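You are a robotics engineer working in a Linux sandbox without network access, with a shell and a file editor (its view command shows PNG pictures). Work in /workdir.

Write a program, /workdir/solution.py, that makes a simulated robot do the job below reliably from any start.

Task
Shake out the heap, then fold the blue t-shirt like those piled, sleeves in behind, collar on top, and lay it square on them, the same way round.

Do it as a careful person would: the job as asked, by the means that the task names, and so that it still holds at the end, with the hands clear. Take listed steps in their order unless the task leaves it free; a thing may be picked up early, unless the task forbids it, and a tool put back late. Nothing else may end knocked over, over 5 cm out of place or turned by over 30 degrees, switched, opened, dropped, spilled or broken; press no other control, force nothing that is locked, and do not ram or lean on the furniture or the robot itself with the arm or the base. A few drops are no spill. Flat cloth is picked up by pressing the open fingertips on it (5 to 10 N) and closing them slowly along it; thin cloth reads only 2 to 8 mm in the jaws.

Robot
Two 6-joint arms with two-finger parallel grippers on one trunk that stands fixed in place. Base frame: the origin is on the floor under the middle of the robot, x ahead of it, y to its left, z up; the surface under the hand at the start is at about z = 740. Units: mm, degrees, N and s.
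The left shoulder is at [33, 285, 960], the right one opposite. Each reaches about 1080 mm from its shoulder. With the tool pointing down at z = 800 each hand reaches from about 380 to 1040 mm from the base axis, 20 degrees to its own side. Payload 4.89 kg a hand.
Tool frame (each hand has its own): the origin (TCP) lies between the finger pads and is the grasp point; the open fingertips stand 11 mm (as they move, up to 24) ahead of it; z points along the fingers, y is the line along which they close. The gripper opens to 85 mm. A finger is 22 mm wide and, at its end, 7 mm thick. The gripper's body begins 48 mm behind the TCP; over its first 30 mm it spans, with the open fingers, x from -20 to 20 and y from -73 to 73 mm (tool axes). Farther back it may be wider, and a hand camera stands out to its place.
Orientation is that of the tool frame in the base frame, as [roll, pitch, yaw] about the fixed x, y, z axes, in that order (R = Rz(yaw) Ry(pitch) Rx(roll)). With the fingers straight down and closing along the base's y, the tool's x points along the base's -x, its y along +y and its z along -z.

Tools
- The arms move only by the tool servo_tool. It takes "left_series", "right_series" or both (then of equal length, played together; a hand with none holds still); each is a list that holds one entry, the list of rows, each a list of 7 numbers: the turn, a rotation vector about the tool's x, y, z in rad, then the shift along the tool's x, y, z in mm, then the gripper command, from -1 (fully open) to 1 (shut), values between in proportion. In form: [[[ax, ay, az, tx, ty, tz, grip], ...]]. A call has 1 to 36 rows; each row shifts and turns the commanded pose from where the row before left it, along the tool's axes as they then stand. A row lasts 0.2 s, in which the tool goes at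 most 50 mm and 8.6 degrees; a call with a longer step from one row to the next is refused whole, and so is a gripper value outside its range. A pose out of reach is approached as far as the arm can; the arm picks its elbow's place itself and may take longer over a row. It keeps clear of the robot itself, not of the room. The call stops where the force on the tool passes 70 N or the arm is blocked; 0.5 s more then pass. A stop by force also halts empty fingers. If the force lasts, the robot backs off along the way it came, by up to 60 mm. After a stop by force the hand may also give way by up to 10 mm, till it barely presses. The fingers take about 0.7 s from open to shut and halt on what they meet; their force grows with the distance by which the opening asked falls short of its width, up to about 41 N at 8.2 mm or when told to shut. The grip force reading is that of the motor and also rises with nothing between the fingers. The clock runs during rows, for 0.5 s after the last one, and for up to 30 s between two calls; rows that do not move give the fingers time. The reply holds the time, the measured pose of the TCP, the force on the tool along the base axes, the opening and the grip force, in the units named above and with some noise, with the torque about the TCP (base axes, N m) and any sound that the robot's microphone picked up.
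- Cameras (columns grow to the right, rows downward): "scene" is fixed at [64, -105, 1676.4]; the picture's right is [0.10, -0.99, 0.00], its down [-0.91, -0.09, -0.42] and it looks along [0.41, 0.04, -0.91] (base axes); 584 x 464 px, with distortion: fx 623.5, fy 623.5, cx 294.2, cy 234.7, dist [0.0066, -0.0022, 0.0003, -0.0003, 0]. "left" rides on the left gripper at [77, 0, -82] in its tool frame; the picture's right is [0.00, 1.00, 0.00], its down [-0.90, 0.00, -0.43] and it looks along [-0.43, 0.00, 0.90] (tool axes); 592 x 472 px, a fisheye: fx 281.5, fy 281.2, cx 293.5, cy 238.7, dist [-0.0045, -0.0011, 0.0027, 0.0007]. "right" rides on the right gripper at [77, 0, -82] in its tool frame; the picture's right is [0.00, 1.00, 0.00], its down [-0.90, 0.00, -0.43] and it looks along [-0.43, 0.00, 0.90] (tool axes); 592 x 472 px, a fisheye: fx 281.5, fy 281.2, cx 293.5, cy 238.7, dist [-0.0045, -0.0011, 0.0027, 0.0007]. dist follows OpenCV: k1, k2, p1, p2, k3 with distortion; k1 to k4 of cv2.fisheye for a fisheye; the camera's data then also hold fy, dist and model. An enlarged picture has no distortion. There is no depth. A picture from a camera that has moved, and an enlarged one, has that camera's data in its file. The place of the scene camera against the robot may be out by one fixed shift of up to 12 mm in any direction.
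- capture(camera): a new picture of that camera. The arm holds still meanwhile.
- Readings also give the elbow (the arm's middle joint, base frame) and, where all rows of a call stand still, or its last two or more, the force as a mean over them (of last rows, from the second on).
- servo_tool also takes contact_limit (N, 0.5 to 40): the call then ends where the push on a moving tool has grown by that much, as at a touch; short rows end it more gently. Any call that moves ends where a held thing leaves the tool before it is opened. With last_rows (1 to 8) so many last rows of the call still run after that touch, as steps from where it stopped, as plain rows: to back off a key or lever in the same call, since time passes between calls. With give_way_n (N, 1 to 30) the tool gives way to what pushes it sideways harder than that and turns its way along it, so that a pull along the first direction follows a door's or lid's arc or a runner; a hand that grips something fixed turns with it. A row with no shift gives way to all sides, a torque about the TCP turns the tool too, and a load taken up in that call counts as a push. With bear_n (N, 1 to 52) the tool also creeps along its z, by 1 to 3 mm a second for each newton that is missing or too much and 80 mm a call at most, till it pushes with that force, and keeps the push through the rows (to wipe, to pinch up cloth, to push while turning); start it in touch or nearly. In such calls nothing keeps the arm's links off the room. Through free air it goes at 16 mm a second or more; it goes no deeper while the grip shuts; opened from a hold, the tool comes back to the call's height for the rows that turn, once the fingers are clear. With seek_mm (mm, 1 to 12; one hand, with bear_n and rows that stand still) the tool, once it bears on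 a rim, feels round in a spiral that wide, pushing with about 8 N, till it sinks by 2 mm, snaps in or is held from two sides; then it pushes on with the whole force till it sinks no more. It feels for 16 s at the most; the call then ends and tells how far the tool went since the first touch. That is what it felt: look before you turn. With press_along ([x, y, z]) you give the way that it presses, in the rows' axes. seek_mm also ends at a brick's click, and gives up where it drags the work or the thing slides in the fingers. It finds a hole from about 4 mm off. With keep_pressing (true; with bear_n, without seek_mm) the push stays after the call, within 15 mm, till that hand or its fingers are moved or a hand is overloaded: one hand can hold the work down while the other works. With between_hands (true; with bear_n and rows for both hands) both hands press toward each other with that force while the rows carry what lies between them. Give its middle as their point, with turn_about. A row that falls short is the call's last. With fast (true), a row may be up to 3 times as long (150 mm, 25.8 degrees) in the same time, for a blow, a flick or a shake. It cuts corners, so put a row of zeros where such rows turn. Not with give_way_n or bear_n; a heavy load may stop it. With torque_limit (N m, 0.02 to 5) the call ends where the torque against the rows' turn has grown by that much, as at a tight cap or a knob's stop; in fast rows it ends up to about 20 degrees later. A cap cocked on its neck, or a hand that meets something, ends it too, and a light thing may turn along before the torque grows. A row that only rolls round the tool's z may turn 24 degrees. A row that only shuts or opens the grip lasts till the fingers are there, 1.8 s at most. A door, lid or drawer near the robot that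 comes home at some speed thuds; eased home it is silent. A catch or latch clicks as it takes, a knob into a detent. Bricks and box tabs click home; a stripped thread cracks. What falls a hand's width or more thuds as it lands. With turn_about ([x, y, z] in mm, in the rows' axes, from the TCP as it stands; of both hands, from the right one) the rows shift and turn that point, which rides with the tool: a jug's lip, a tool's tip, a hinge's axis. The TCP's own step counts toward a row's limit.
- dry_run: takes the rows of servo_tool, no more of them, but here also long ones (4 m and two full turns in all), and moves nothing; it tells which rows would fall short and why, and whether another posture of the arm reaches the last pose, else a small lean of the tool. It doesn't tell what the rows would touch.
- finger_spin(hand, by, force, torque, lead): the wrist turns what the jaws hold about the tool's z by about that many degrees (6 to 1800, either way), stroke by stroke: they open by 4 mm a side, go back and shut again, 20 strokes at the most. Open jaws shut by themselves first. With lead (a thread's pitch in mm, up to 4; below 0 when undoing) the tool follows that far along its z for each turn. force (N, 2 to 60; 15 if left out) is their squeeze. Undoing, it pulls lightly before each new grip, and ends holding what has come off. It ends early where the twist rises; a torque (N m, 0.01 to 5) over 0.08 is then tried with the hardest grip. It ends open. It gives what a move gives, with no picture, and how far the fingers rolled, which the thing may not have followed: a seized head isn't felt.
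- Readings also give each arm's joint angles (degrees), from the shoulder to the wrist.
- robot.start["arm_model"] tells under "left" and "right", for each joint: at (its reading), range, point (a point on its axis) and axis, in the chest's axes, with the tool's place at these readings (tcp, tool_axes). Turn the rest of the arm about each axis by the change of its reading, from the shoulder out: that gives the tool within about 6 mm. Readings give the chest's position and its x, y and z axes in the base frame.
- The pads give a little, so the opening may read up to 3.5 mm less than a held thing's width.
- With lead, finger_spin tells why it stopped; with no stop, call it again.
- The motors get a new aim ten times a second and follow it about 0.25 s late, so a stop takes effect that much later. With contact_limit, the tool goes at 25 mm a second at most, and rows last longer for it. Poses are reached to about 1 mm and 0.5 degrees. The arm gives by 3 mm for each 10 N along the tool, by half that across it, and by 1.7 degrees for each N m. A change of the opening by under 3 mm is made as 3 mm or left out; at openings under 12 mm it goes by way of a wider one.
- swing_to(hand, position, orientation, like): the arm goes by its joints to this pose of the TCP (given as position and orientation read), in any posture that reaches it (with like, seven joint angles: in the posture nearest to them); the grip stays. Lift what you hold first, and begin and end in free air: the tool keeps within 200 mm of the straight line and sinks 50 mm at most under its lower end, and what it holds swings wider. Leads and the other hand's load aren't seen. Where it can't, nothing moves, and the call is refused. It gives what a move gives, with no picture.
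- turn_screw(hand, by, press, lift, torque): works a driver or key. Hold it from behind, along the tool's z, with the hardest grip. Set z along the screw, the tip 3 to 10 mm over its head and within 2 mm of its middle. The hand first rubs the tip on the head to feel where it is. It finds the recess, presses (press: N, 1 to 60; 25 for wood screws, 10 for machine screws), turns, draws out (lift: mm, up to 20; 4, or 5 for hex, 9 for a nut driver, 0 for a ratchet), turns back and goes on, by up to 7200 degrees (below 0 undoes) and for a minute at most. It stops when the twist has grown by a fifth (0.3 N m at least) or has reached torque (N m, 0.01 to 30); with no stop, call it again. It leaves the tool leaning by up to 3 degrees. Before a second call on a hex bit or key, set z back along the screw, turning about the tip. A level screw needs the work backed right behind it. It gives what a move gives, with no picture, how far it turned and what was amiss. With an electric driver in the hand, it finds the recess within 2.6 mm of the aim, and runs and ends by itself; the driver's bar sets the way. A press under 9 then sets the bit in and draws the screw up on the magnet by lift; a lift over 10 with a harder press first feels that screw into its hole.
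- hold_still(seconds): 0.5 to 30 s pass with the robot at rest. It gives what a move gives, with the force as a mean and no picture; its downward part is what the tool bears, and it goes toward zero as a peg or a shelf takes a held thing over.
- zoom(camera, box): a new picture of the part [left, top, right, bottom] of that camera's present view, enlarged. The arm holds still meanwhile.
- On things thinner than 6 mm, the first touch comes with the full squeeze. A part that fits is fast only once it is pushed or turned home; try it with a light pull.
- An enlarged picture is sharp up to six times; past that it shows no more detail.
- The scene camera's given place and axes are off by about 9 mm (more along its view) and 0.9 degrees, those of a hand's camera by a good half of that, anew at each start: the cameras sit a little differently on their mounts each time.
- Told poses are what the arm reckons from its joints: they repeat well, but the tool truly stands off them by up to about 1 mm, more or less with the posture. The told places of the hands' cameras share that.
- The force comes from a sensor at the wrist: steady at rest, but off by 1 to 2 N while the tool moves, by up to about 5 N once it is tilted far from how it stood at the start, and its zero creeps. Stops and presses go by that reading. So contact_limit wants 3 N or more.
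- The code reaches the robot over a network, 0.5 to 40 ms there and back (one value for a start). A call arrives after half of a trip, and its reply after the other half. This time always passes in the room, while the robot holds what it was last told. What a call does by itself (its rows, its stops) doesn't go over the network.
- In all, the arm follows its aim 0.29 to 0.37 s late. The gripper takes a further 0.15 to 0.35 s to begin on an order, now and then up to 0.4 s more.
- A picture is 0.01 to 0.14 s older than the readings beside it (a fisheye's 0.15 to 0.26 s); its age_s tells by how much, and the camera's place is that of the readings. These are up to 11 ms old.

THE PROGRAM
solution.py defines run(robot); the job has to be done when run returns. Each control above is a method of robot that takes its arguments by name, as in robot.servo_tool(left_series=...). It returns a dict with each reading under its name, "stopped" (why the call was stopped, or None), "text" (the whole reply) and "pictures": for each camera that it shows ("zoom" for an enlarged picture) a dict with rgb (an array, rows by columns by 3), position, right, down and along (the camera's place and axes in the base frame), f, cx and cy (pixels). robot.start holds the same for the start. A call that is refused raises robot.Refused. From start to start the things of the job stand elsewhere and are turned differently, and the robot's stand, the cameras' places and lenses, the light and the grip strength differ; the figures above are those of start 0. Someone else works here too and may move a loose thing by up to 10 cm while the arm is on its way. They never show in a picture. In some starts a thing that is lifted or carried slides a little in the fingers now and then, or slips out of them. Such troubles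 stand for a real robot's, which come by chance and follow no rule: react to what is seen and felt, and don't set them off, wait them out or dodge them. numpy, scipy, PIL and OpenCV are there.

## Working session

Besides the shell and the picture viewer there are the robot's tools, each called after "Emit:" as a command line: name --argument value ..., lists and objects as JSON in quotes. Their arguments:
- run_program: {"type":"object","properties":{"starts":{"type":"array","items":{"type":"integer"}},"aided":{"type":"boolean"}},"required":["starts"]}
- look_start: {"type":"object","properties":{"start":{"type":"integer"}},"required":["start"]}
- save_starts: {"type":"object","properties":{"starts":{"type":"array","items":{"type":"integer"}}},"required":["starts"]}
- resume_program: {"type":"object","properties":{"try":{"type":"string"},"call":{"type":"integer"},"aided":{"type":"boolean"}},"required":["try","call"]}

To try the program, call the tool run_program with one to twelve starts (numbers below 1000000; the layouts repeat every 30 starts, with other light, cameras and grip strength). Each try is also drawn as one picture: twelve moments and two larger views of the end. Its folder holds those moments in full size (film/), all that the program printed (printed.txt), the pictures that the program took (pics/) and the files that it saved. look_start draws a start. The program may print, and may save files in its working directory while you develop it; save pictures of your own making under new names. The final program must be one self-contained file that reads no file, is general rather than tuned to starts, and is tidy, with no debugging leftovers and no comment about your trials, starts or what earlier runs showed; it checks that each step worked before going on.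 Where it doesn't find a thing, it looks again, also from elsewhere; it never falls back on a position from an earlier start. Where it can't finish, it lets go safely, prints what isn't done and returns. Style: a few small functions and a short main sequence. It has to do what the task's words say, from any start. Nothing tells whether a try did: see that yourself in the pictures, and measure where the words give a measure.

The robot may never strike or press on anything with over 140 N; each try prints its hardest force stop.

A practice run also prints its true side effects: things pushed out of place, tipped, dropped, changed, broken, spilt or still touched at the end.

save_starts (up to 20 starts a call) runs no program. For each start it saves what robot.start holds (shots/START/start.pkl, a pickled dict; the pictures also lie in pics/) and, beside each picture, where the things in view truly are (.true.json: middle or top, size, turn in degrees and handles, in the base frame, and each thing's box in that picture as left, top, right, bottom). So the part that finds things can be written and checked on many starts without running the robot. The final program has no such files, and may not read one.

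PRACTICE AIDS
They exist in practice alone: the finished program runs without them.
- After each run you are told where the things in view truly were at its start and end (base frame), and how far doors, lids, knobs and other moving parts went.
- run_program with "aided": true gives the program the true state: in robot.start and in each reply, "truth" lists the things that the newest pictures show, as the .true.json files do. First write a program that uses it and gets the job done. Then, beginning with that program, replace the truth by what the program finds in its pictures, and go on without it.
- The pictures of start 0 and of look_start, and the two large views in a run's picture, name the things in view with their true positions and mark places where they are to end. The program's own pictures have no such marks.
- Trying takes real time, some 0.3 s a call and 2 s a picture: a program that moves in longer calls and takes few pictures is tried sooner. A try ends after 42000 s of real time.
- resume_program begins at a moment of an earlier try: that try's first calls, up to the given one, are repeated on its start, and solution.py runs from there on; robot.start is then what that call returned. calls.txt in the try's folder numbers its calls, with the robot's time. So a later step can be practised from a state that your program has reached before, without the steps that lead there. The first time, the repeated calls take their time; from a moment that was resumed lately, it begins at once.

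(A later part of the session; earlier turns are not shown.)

```bash
cd /workdir; cat dev/p4_do.py
```

```text
# ---------------------------------------------------------------- handling

def look_poses(bench):
    """Both cameras look down on the free part of the table, each from its own end."""
    middle = (max(bench.near, 330) + bench.far) / 2 - 40
    y = bench.pile.left + 170
    return {LEFT: pose(LEFT, (min(middle, 780), bench.left - 210), TABLE + 340, -90),
            RIGHT: pose(RIGHT, (min(middle, farthest(RIGHT, y, 790)), y), TABLE + 340, 90),
            "grip": dict.fromkeys(HANDS, OPEN)}


def pile_pose(pile):
    return pose(RIGHT, pile.centre - [10, 0], TABLE + 380, 0)


def survey(arms):
    arms.go({h: pose(h, (540, 260 * SIDE[h]), TABLE + 460, 0) for h in HANDS} | {"grip": dict.fromkeys(HANDS, OPEN)})
    bench = Bench([arms.picture(h) for h in HANDS])
    arms.corner = np.array([bench.far, bench.left])
    arms.go(look_poses(bench))
    return bench


def let_go(arms, hands, slide, *after):
    """Open a little, slide off the cloth and rise."""
    ends = {h: arms.pose[h] + [*slide, 6, 0, 0, 0] for h in hands}
    arms.go({"grip": dict.fromkeys(hands, 30.0)}, dict(ends, step=30),
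            arms.poses({h: (p[:2], p[2] + 75, p[3]) for h, p in ends.items()}), *after)


def touch_height(p, opening):
    """How far above a surface this pose stands when its lowest fingertip touches."""
    x, y = np.abs(attitude(p).as_matrix()[2, :2])
    return 11 * x + opening / 2 * y - tips_back(opening)


def tips_back(opening):
    """How far the fingertips have drawn back at this opening."""
    return max(opening - 12, 0) ** 2 / 410


def press(arms, aims, force):
    """Feel for the surface under each aim; gives the poses that push on it with this force."""
    rest = {h: arms.force(h)[2] for h in aims}
    aims = {h: p - [0, 0, GIVE * 6, 0, 0, 0] for h, p in aims.items()}
    for _ in range(10):
        arms.go(aims, {}, {})
        push = {h: arms.force(h)[2] - rest[h] for h in aims}
        note("press", *[f"{h} {aims[h][2]:.1f} {push[h]:.1f}" for h in aims])  #DBG
        aims = {h: p - [0, 0, GIVE * (force - push[h]), 0, 0, 0] for h, p in aims.items()}
        if all(2.5 < f < 2 * force for f in push.values()):
            break
    return aims


def pinch(arms, spots, z=TABLE + 2, bite=BITE, inward=None, meanwhile=()):
    """Press the open fingertips on the cloth at each hand's (xy, yaw) and close them along it.

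    The fingertip on the side of `inward` stays where it is, so that the cloth there is not dragged."""
    spots = {h: (xy, level_yaw(h, xy, yaw)) for h, (xy, yaw) in spots.items()}

    def over(height):
        return arms.poses({h: (xy, z + height, yaw) for h, (xy, yaw) in spots.items()}, level=height < 60)

    def closing(p, opening):
        jaws = unit(p[3] + 90)
        drift = jaws * (0.65 if inward is None else np.sign(jaws @ inward)) * (bite - opening) / 2
        return p + [*drift, tips_back(bite) - tips_back(opening), 0, 0, 0]

    for bite, height, force in ((bite, 100, 8), (min(bite + 14, 78), 30, 10), (min(bite + 24, 82), 30, 10)):
        arms.go(dict(over(height), grip=dict.fromkeys(spots, bite), **dict(meanwhile)), dict(over(14), step=70), {})
        pressed = press(arms, {h: p + [0, 0, touch_height(p, bite), 0, 0, 0] for h, p in over(0).items()}, force)
        arms.go(*[{h: closing(p, opening) for h, p in pressed.items()} | {"grip": dict.fromkeys(spots, opening)}
                  for opening in (*np.linspace(bite, 13, int(bite / 6)), 0.0)], {})
        spots = {h: spot for h, spot in spots.items() if not arms.holds(h)}
        if not spots:
            return
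    raise Trouble("the pinch took no cloth")


def pinch_pair(arms, points, inward=None):
    """Pinch with both hands so that both ridges run along the line between them."""
    line = (bearing(points[LEFT] - points[RIGHT]) + 90) % 360 - 90
    at_edge = points[LEFT][1] > arms.corner[1] - 100 and abs(line - 90) > 25
    pinch(arms, {LEFT: (points[LEFT], -90 if at_edge else line - 180), RIGHT: (points[RIGHT], line)}, inward=inward)
    return Hold(arms, {LEFT: -180, RIGHT: 0})


class Hold:
    """Both hands on the cloth: the line between them is carried about as one."""

    def __init__(self, arms, yaw=None):
        left, right = arms.pose[LEFT], arms.pose[RIGHT]
        self.centre, self.z = (left + right)[:2] / 2, (left + right)[2] / 2
        self.span, self.angle = np.linalg.norm((left - right)[:2]), (bearing(left - right) + 90) % 360 - 90
        self.arms, self.yaw = arms, yaw or {h: arms.pose[h][3] - self.angle for h in HANDS}

    def to(self, centre=None, z=None, step=90, **changes):
        """A leg to a new place."""
        vars(self).update(changes)
        self.centre = self.centre if centre is None else np.asarray(centre, float)
        self.z = self.z if z is None else z
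        half = unit(self.angle) * self.span / 2
        places = {h: (self.centre + SIDE[h] * half, self.z, self.angle + self.yaw[h]) for h in HANDS}
        return dict(self.arms.poses(places), step=step)

    def go(self, *legs):
        self.arms.go(*legs)
        if not all(self.arms.holds(h) for h in HANDS):
            raise Trouble("the cloth slipped from the fingers")

    def lift(self, centre, z, angle=90):
        start, turn = np.r_[self.centre, self.z + 50], angle - self.angle
        legs = [self.to(z=self.z + 50)]
        for share in (0.33, 0.67, 1):
            place = start + (np.r_[centre, z] - start) * [share, share, min(1, 1.25 * share)]
            legs.append(self.to(place[:2], place[2], angle=angle - turn * (1 - share)))
        return legs

    def pull(self):
        return (self.arms.force(RIGHT) - self.arms.force(LEFT))[:2] @ unit(self.angle) / 2

    def stretch(self, most):
        """Draw the hands apart until the cloth between them is taut."""
        slack = self.pull()
        while self.span < most and self.pull() - slack < TAUT:
            step = 35 if self.pull() - slack < 0.6 else 15
            self.go(self.to(self.centre - unit(self.angle) * step / 2, span=self.span + step))
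            note("stretch", self.span, self.pull(), slack)  #DBG

    def shake(self):
        z = self.z
        return [self.to(z=z + rise, step=130) for rise in (110, 0, 110, 0)]


def berth(bench, span, beyond):
    """The y of a hold's middle and its span, so that it fits between the pile and the table's end.

    `beyond` is how far the cloth reaches past each hand."""
    first, last = bench.pile.left + max(beyond[RIGHT] + 15, 52), bench.left - max(beyond[LEFT] + 8, 30)
    span = min(span, last - first)
    return first + min((last - first - span) / 2, 25) + span / 2, span


def trail(arms, bench):
    """Shake what the left hand holds and draw it out across the table, so that its lowest tip lies free."""
    start = np.array([max(bench.near + 170, 450), bench.pile.left + 170, TABLE + 800])
    end = np.array([min(bench.far - 110, 930), bench.left - 120, TABLE + 18])
    way, held = bearing(end - start), arms.pose[LEFT]
    yaw = way - 180 * (abs(held[3] - way) > 90)

    def through(a, b, shares, yaws):
        return [{LEFT: pose(LEFT, p[:2], p[2], np.interp(s, (0, 1), yaws))} for s in shares for p in [a + (b - a) * s]]

    rise = through(held[:3] + [0, 0, 60], start, (0, 0.35, 0.7, 1), (held[3], yaw))
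    shake = [{LEFT: rise[-1][LEFT] - [0, 0, drop, 0, 0, 0], "step": 130} for drop in (260, 0, 260, 0, 0, 0)]
    arms.go(*rise, *shake)
    note("hang", arms.width(LEFT))  #DBG
    if not arms.holds(LEFT):
        raise Trouble("the cloth slipped from the fingers")
    arms.go(*through(start, end, (0.3, 0.6, 0.9, 1), (yaw, yaw)))
    let_go(arms, [LEFT], 15 * unit(way), look_poses(bench))


def shake_heap(arms, bench, shirt):
    """Take the top of the heap in the left hand and shake it out."""
    xy, aside = shirt.points.mean(0), {RIGHT: pile_pose(bench.pile) - [0, 60, 0, 0, 0, 0]}
    yaw = heading(LEFT, xy)
    for height in (84, 50):
        arms.go({LEFT: pose(LEFT, xy, TABLE + height + 100, yaw), "grip": {LEFT: 58.0}} | aside,
                {LEFT: pose(LEFT, xy, TABLE + height, yaw), "step": 50}, {"grip": {LEFT: 0.0}})
        if arms.holds(LEFT):
            break
    else:
        pinch(arms, {LEFT: (xy, yaw)}, TABLE + 10)
    trail(arms, bench)


def shake_by_tip(arms, bench, shirt, way):
    """Take the tip that lies farthest along `way` in the left hand and shake the shirt out by it."""
    xy = shirt.tip(LEFT, lambda p: p @ way)
    yaw = -90 if xy[1] > bench.left - 100 else (bearing(xy - shirt.points.mean(0)) + 120) % 180 - 120
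    note("tip", xy, yaw)  #DBG
    pinch(arms, {LEFT: (xy, yaw)}, meanwhile={RIGHT: pile_pose(bench.pile) - [0, 60, 0, 0, 0, 0]})
    trail(arms, bench)


def spread(arms, bench, hold, way, beyond):
    """Lift what both hands hold, stretch and shake it, and lay it flat moving along x (way is 1 or -1)."""
    drop, near = 530, max(bench.near + 28, 350)
    far = min(bench.far - (112 if way > 0 else 55), farthest(RIGHT, bench.pile.left + 85, 990))
    start, end = (max(far - drop - 50, 320), far) if way > 0 else (min(far, near + drop + 30), near)
    y, hold.span = berth(bench, hold.span - (30 if way > 0 else 0), beyond)
    hold.go(*hold.lift((min(start, farthest(RIGHT, bench.pile.left + 170, 930)), y), TABLE + drop))
    hold.stretch(780)
    taut, middle = hold.span, hold.centre
    y, span = berth(bench, taut, beyond)
    slope = min(drop, abs(end - start) / 1.06 + 16)
    hold.go(hold.to(middle + [0, 45], span=taut - 90), *hold.shake(), hold.to(middle, span=taut), *hold.shake()[:2],
            hold.to((start, y), span=span, step=45), hold.to(), hold.to(z=TABLE + slope, step=45),
            hold.to((end - way * 45, y), TABLE + 58, step=65), hold.to((end, y), TABLE + 16, step=35))
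    let_go(arms, HANDS, (20 * way, 0), look_poses(bench))


def spread_by_ends(arms, bench, shirt):
    axis = shirt.axis()[0]
    ends = {h: shirt.tip(h, lambda p: SIDE[h] * p @ axis) for h in HANDS}
    note("ends", ends)  #DBG
    spread(arms, bench, pinch_pair(arms, ends), 1, dict.fromkeys(HANDS, 20))


def reachable(bench, points):
    return all(p is not None and bench.workable(p) and radius(h, p) < 1005 for h, p in points.items())


def spread_by_side(arms, bench, points, inward=None):
    """Spread the shirt by a shoulder and the hem, so that this side ends folded at the near edge."""
    note("side", points)  #DBG
    spread(arms, bench, pinch_pair(arms, points, inward), -1, {RIGHT: 55, LEFT: 12})


def fold_far_side(arms, bench, flank, crease, width):
    """Turn the far side of the face-down shirt over onto its back, `width` from the crease."""
    yaw = bearing(crease[1] - crease[0])
    out, yaws = unit(yaw - 90), {LEFT: yaw - 180, RIGHT: yaw}
    points = {RIGHT: flank.sleeve(), LEFT: flank.hem_corner()}
    note("far side", points)  #DBG
    pinch(arms, {h: (points[h], yaws[h]) for h in HANDS}, inward=-out)
    start = {h: arms.pose[h] for h in HANDS}
    flap = {h: (p[:2] - crease[0]) @ out - width for h, p in start.items()}
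    arms.go(*[dict(arms.poses({h: (p[:2] - out * share * (2 * flap[h] - ROLL), TABLE + 18 + rise * flap[h],
                                   p[3] + share * (yaws[h] - p[3])) for h, p in start.items()}), step=40)
              for share, rise in ((0.03, 0.1), (0.25, 0.48), (0.5, 0.8), (0.8, 0.42), (1, 0))])
    let_go(arms, HANDS, -22 * out, look_poses(bench))


def fold_in_half(arms, bench, strip, length):
    """Draw the strip within reach by its shoulders and turn its upper half over onto the lower."""
    up, side = strip.up, strip.widths[0] / 2 - 18
    points = {h: strip.shirt.last_cloth(strip.place(SIDE[h] * side, 100), up, 15) for h in HANDS}
    note("half", points)  #DBG
    pinch(arms, {h: (p, (bearing(up) + 270) % 360 - 180) for h, p in points.items()}, TABLE + 3, inward=-up)
    hold, hem = Hold(arms), strip.place(0, strip.length)
    held = (strip.collar - hold.centre) @ up
    overhang = np.clip(2 * length + ROLL - strip.length, 36, 56)
    lower, hang = length - overhang, length - held
    within = ARM_BASE[RIGHT][1] + np.sqrt(max(860 ** 2 - (hem[0] + side - ARM_BASE[RIGHT][0]) ** 2, 0))
    hem = hem + up * max(hem[1] - max(within, bench.pile.left + lower + 35), 0)
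    hold.go(hold.to(z=hold.z + 45, span=hold.span + 6, step=45),
            hold.to(hem + up * (lower + 135), TABLE + hang, step=70), hold.to(hem + up * lower, step=70), {})
    pics = [arms.picture(h) for h in HANDS]
    note("hem due", hem, "held", held, "overhang", overhang)  #DBG
    hem = end_of(Shirt(pics, bench), hem + up * 200, -up)
    note("hem seen", hem)  #DBG
    end = hem + up * (held - overhang)
    hold.go(hold.to(end + up * (hang - 50), TABLE + hang - 45, step=45), hold.to(end + up * 40, TABLE + 65, step=45),
            hold.to(end, TABLE + 24, step=30))
    let_go(arms, HANDS, -22 * up, look_poses(bench))


def lay_on_pile(arms, bench, packet):
    """Lift the folded shirt by its collar end, all layers together, and lay it on the pile, fold first."""
    arms.go({RIGHT: pile_pose(bench.pile)})
    pile = bench.pile = Pile([arms.picture(RIGHT)])
    variant = VARIANT(bench)  #DBG
    down, bite = (65, 62) if variant == 2 else (55, 70)
    side = packet.widths[0] / 2 - 20
    far = next((o for o in np.arange(side, side - 40, -5) if radius(RIGHT, packet.place(-o, down)) < 920), side - 40)
    points = {LEFT: packet.place(side, down), RIGHT: packet.place(-far, down)}
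    note("pile", pile.centre, pile.angle, pile.length, pile.width, "pins", points, "variant", variant)  #DBG
    pinch(arms, {h: (p, bearing(packet.up) - 90) for h, p in points.items()}, TABLE + 6, bite, -packet.up)
    hold, up = Hold(arms), unit(pile.angle)
    down, aside = (packet.collar - hold.centre) @ packet.up, (hold.centre - packet.collar) @ across(packet.up)
    turn = hold.angle - bearing(packet.up)
    fold, hang = pile.centre - up * pile.length / 2 + across(up) * aside, packet.length - down
    end, z = fold + up * hang, pile.top + hang + 40
    hold.go(hold.to(z=hold.z + 40, step=40, span=hold.span + 6),
            hold.to(hold.centre - packet.up * hang * 0.6, z - 60, step=70),
            *hold.lift(fold, z, pile.angle + turn)[1:], hold.to(), hold.to(), hold.to())
    snap(arms, "over pile", ("scene",))  #DBG
    hold.go(hold.to(z=z - 45, step=25), hold.to(end - up * 45, pile.top + 75, step=45),
            hold.to(end - up * 6, pile.top + 44, step=25), hold.to(end - up * (30 if variant == 2 else 14), pile.top + 16, step=20))
    snap(arms, "landed", ("scene", "left", "right"))  #DBG
    at = {h: arms.pose[h].copy() for h in HANDS}
    if variant == 2:
        at = press(arms, {h: p - [0, 0, 6, 0, 0, 0] for h, p in at.items()}, 5)
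    back = 30 if variant == 2 else 14
    legs = [arms.poses({h: (p[:2] + up * w * (0.5 + back / (bite + 8)), p[2] - tips_back(w) * (variant == 2), p[3])
                        for h, p in at.items()}) | {"grip": dict.fromkeys(HANDS, w)} for w in np.linspace(20, bite + 8, 7)]
    arms.go(*legs, {}, arms.poses({h: (legs[-1][h][:2] - up * 10, pile.top + 130, at[h][3]) for h in HANDS}),
            look_poses(bench) | {RIGHT: pile_pose(pile)})


def put_down(arms, bench):
    """After trouble: lay down whatever is still held, over the free part of the table, and go back to look."""
    held = [h for h in HANDS if arms.holds(h) and arms.pose[h][2] > TABLE + 40]
    free = [h for h in HANDS if h not in held]
    if free:
        arms.go({"grip": dict.fromkeys(free, 40.0)},
                arms.poses({h: (p[:2], max(p[2], TABLE + 150), p[3]) for h in free for p in [arms.pose[h]]}))
    if held == [LEFT]:
        arms.go({RIGHT: pile_pose(bench.pile) - [0, 60, 0, 0, 0, 0]})
        return trail(arms, bench)
    if held:
        y = bench.pile.left + 130
        apart = np.linalg.norm((arms.pose[LEFT] - arms.pose[RIGHT])[:2]) if LEFT in held else np.inf
        ys = {RIGHT: y, LEFT: min(y + apart, bench.left - 100)}
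        x = max(bench.near + 150, 450)
        arms.go(arms.poses({h: ((x, ys[h]), TABLE + 480, -90 * SIDE[h]) for h in HANDS}),
                arms.poses({h: ((min(x + 330, 880), ys[h]), TABLE + 20, -90 * SIDE[h]) for h in held}))
        return let_go(arms, held, (15, 0), look_poses(bench))
    arms.go(look_poses(bench))


TAUT = 1.5
ROLL = 8
```

```bash
cd /workdir; cat dev/p2_see.py; cat dev/looks.py
```

```text
# ---------------------------------------------------------------- seeing

CELL = 2.0
GRID = np.stack(np.meshgrid(np.arange(100, 1300, CELL), np.arange(-860, 940, CELL), indexing="ij"), -1)

# Half of the flat shirt's outline: mm to the side of its middle, mm down from the collar.
COLLAR, SHOULDER, ARMPIT, HEM = (80, 0), (207, 66), (234, 275), (230, 677)
BODY = [[(-80, 0), (-40, 20), (40, 20), COLLAR, SHOULDER], [(234, 295), (232, 480)]]
SLEEVES = [[SHOULDER, (368, 177), (283, 280), ARMPIT]], [[SHOULDER, (339, 219), (281, 305), (234, 288)]]
CORNER = [[(231, 540), HEM, (90, 677)]]
FOLDED = [(0, 8), (70, 0), (85, 14), (137, 22), (137, 352), (0, 352)]


def project(pic, points):
    """Pixel of each point in a hand's fisheye picture, and whether it lies in view."""
    d = points - np.asarray(pic["position"])
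    x, y, z = d @ np.asarray(pic["right"]), d @ np.asarray(pic["down"]), d @ np.asarray(pic["along"])
    r = np.hypot(x, y) + 1e-9
    angle = np.arctan2(r, z)
    scale = angle * np.polyval([*pic["dist"][::-1], 1], angle ** 2) / r
    u, v = pic["cx"] + pic["f"] * x * scale, pic["cy"] + pic["fy"] * y * scale
    rows, columns = pic["rgb"].shape[:2]
    return u, v, (angle < 1.0) & (u > 1) & (v > 1) & (u < columns - 2) & (v < rows - 2)


def blueness(pic):
    """log(blue / red), balanced on the wood; nan on the dark fingers."""
    rgb = cv2.GaussianBlur(np.asarray(pic["rgb"], np.float32), (0, 0), 0.7) + 3
    blue, bright = np.log(rgb[..., 2] / rgb[..., 0]), rgb.max(2)
    wood = (blue < -0.2) & (bright > 90)
    if wood.sum() > 3000:
        blue -= np.median(blue[wood]) + 0.41
    dark = (bright < 0.3 * np.percentile(bright, 90)) & (blue < 0.55)
    blue[cv2.dilate(cv2.morphologyEx(dark.astype("u1"), cv2.MORPH_OPEN, disc(4)), disc(4)) > 0] = np.nan
    return blue


def disc(mm):
    return cv2.getStructuringElement(cv2.MORPH_ELLIPSE, (2 * int(mm / CELL) + 1,) * 2)


def plan(pics, z):
    """Blueness of the plane at height z on GRID, from the picture that sees each place best."""
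    points = np.dstack([GRID[::4, ::4], np.full(GRID[::4, ::4].shape[:2], z)])
    fine = [(np.indices(GRID.shape[:2])[k] / 4).astype("f4") for k in (1, 0)]
    total, weights = 0, 0
    for pic in pics:
        u, v, seen = project(pic, points)
        worth = seen * (np.linalg.norm(points - np.asarray(pic["position"]), axis=2) / 500) ** -16
        u, v, worth = (cv2.remap(a.astype("f4"), *fine, cv2.INTER_LINEAR) for a in (u, v, worth))
        blue = cv2.remap(blueness(pic), u, v, cv2.INTER_LINEAR, borderValue=np.nan)
        worth[np.isnan(blue)] = 0
        total, weights = total + np.nan_to_num(blue) * worth, weights + worth
    return np.where(weights > 0, total / np.maximum(weights, 1e-30), np.nan)


def largest(mask):
    count, labels, stats, _ = cv2.connectedComponentsWithStats(mask.astype("u1"))
    return labels == 1 + np.argmax(stats[1:, cv2.CC_STAT_AREA]) if count > 1 else labels > 0


def filled(mask):
    outlines, _ = cv2.findContours(mask.astype("u1"), cv2.RETR_EXTERNAL, cv2.CHAIN_APPROX_NONE)
    return cv2.drawContours(np.zeros(mask.shape, "u1"), outlines, -1, 1, -1) > 0


def blue_parts(blue):
    core = cv2.morphologyEx((blue > 0.45).astype("u1"), cv2.MORPH_OPEN, disc(4))
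    return (cv2.dilate(core, disc(4)) > 0) & (blue > 0.12)


def rim(mask, blue):
    """Points and outward normals of the mask's outline where it borders on wood."""
    outlines, _ = cv2.findContours(mask.astype("u1"), cv2.RETR_EXTERNAL, cv2.CHAIN_APPROX_NONE)
    j, i = np.vstack([o[::2, 0] for o in outlines]).T
    slope = np.stack([g[i, j] for g in np.gradient(cv2.GaussianBlur(mask.astype("f4"), (0, 0), 2.5))], -1)
    normals = -slope / (np.linalg.norm(slope, axis=1, keepdims=True) + 1e-9)
    points = GRID[i, j] + normals * CELL / 2
    real = at(blue, points + 7 * normals) < -0.1
    return points[real], normals[real]


def at(chart, points):
    cells = np.clip(np.round((points - GRID[0, 0]) / CELL).astype(int), 0, np.array(chart.shape) - 1)
    return chart[cells[..., 0], cells[..., 1]]


def turned(points, degrees):
    c, s = unit(degrees)
    return np.asarray(points, float) @ np.array([[c, s], [-s, c]])


def pattern(lines, side=1):
    """Points and outward normals along lines of corners, in a frame whose x points to the collar."""
    lines = [np.array([(-down, side * out) for out, down in line], float) for line in lines]
    points, normals = [], []
    for a, b in (pair for line in lines for pair in zip(line, line[1:])):
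        length = np.linalg.norm(b - a)
        n = int(np.ceil(length / 12))
        points += [a + (b - a) * (k + 0.5) / n for k in range(n)]
        normals += [-side * across((b - a) / length)] * n
    return np.array(points), np.array(normals)


class Match:
    """A pattern drawn onto an outline: its origin, the bearing of its x and the share of it that fits."""

    def __init__(self, edge, shape, centre, angle):
        points, normals = edge
        tree, middle = cKDTree(np.c_[points, 14 * normals]), shape[0].mean(0)
        for limit in (25, 20, 16, 13, 11, 11, 11):
            own, facing = turned(shape[0] - middle, angle), turned(shape[1], angle)
            distance, k = tree.query(np.c_[centre + own, 14 * facing])
            fits = distance < limit
            lever = np.c_[facing, np.sum(across(own) * facing, 1) / 100][fits]
            off = np.sum((points[k] - centre - own) * facing, 1)[fits]
            shift = np.linalg.solve(lever.T @ lever + 0.3 * np.eye(3), lever.T @ off)
            centre, angle = centre + shift[:2], angle + np.degrees(shift[2] / 100)
        self.origin, self.angle = centre - turned(middle, angle), angle
        self.share, self.misfit = fits.mean(), np.minimum(distance, 11).mean()

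    def place(self, out, down):
        return self.origin + turned(np.stack([-np.asarray(down), out], -1), self.angle)


def matches(edge, shape, angles, about=None, count=8):
    """The likeliest places of a pattern on an outline, found by votes."""
    points, normals = edge[0][::2], edge[1][::2]
    peaks = []
    for angle in angles if len(points) > 20 else ():
        i, j = np.nonzero(normals @ turned(shape[1], angle).T > 0.93)
        votes = points[i] - turned(shape[0] - shape[0].mean(0), angle)[j]
        if about is not None:
            votes = votes[np.linalg.norm(votes - about, axis=1) < 110]
        box = np.histogram2d(*votes.T, bins=(120, 180), range=((100, 1300), (-860, 940)))[0]
        box = cv2.GaussianBlur(box, (3, 3), 0.8)
        k = np.unravel_index(np.argmax(box), box.shape)
        peaks.append((-box[k], angle, GRID[0, 0] + 10 * np.array(k) + 5))
    return [Match(edge, shape, centre, angle) for _, angle, centre in sorted(peaks)[:count]]


class Pile:
    """The folded shirts: middle, bearing of the collar, size and height of the top."""

    def __init__(self, pics, top=TABLE + 45):
        blue = plan(pics, top - 6)
        mask = blue_parts(blue)
        if not mask.any():
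            raise Trouble("the pile is not in view")
        edge, shape = rim(mask, blue), [np.vstack(a) for a in zip(pattern([FOLDED]), pattern([FOLDED], -1))]
        found = matches(edge, shape, range(0, 360, 4))
        found += [Match(edge, shape, m.origin + turned(shape[0].mean(0), m.angle), m.angle + 180) for m in found]
        best = min(found, key=lambda m: m.misfit, default=None)
        if best is None or best.share < 0.5:
            raise Trouble("the pile is not in view")
        self.angle, self.top, self.share = (best.angle + 180) % 360 - 180, top, best.share
        points, normals = turned(edge[0] - best.origin, -best.angle), turned(edge[1], -best.angle)

        def side(axis, sign, expected):
            own = points[(sign * normals[:, axis] > 0.8) & (np.abs(points[:, axis] - expected) < 15)
                         & (np.abs(points - [-FOLDED[-1][1] / 2, 0]) < 200).all(1), axis]
            return sign * np.percentile(sign * own, 85 if expected == 0 else 50) if len(own) > 10 else expected

        half, length = FOLDED[-2]
        collar, fold, left, right = side(0, 1, 0), side(0, -1, -length), side(1, 1, half), side(1, -1, -half)
        self.length, self.width = collar - fold, left - right
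        self.centre = best.place((left + right) / 2, -(collar + fold) / 2)
        self.left = self.centre[1] + np.abs(unit(self.angle)[::-1]) @ [self.length, self.width] / 2

    def covers(self, points, margin):
        own = np.abs(turned(points - self.centre, -self.angle))
        return (own[..., 0] < self.length / 2 + margin) & (own[..., 1] < self.width / 2 + margin)

# all saved looks (left+right picture pairs from the look poses) with bench and truth
import sys,re,glob,pickle; sys.path[:0]=['/workdir','/workdir/dev']
import solution as S, numpy as np
def pic(run,n): return pickle.load(open(glob.glob(f'/workdir/runs/{run}/c{int(n):03d}_*.pkl')[0],'rb'))
_b={}
def bench(run):
    if run not in _b:
        try: _b[run]=S.Bench([pic(run,2)['pic'],pic(run,3)['pic']])
        except Exception: _b[run]=pickle.load(open(f'/workdir/dev/cache/bench{int(run.split("start")[1])%30}.pkl','rb'))
    return _b[run]
def looks(pat):
    for d in sorted(glob.glob(f'/workdir/runs/{pat}')):
        run=d.split('/')[-1]; L=open(d+'/log.txt').read().split('\n')
        for i,l in enumerate(L):
            m=re.match(r'#(\d+) cap left',l)
            if m and 'cap right' in L[i+1] and L[i+2].startswith('==='):
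                t=re.findall(r"'(\w+)'",L[i+2]); yield run,int(m[1]),t[-1] if t else 'start'
def shirt(run,n):
    a,b=pic(run,n),pic(run,n+1)
    return S.Shirt([a['pic'],b['pic']],bench(run)),b['truth'] or a['truth']
```

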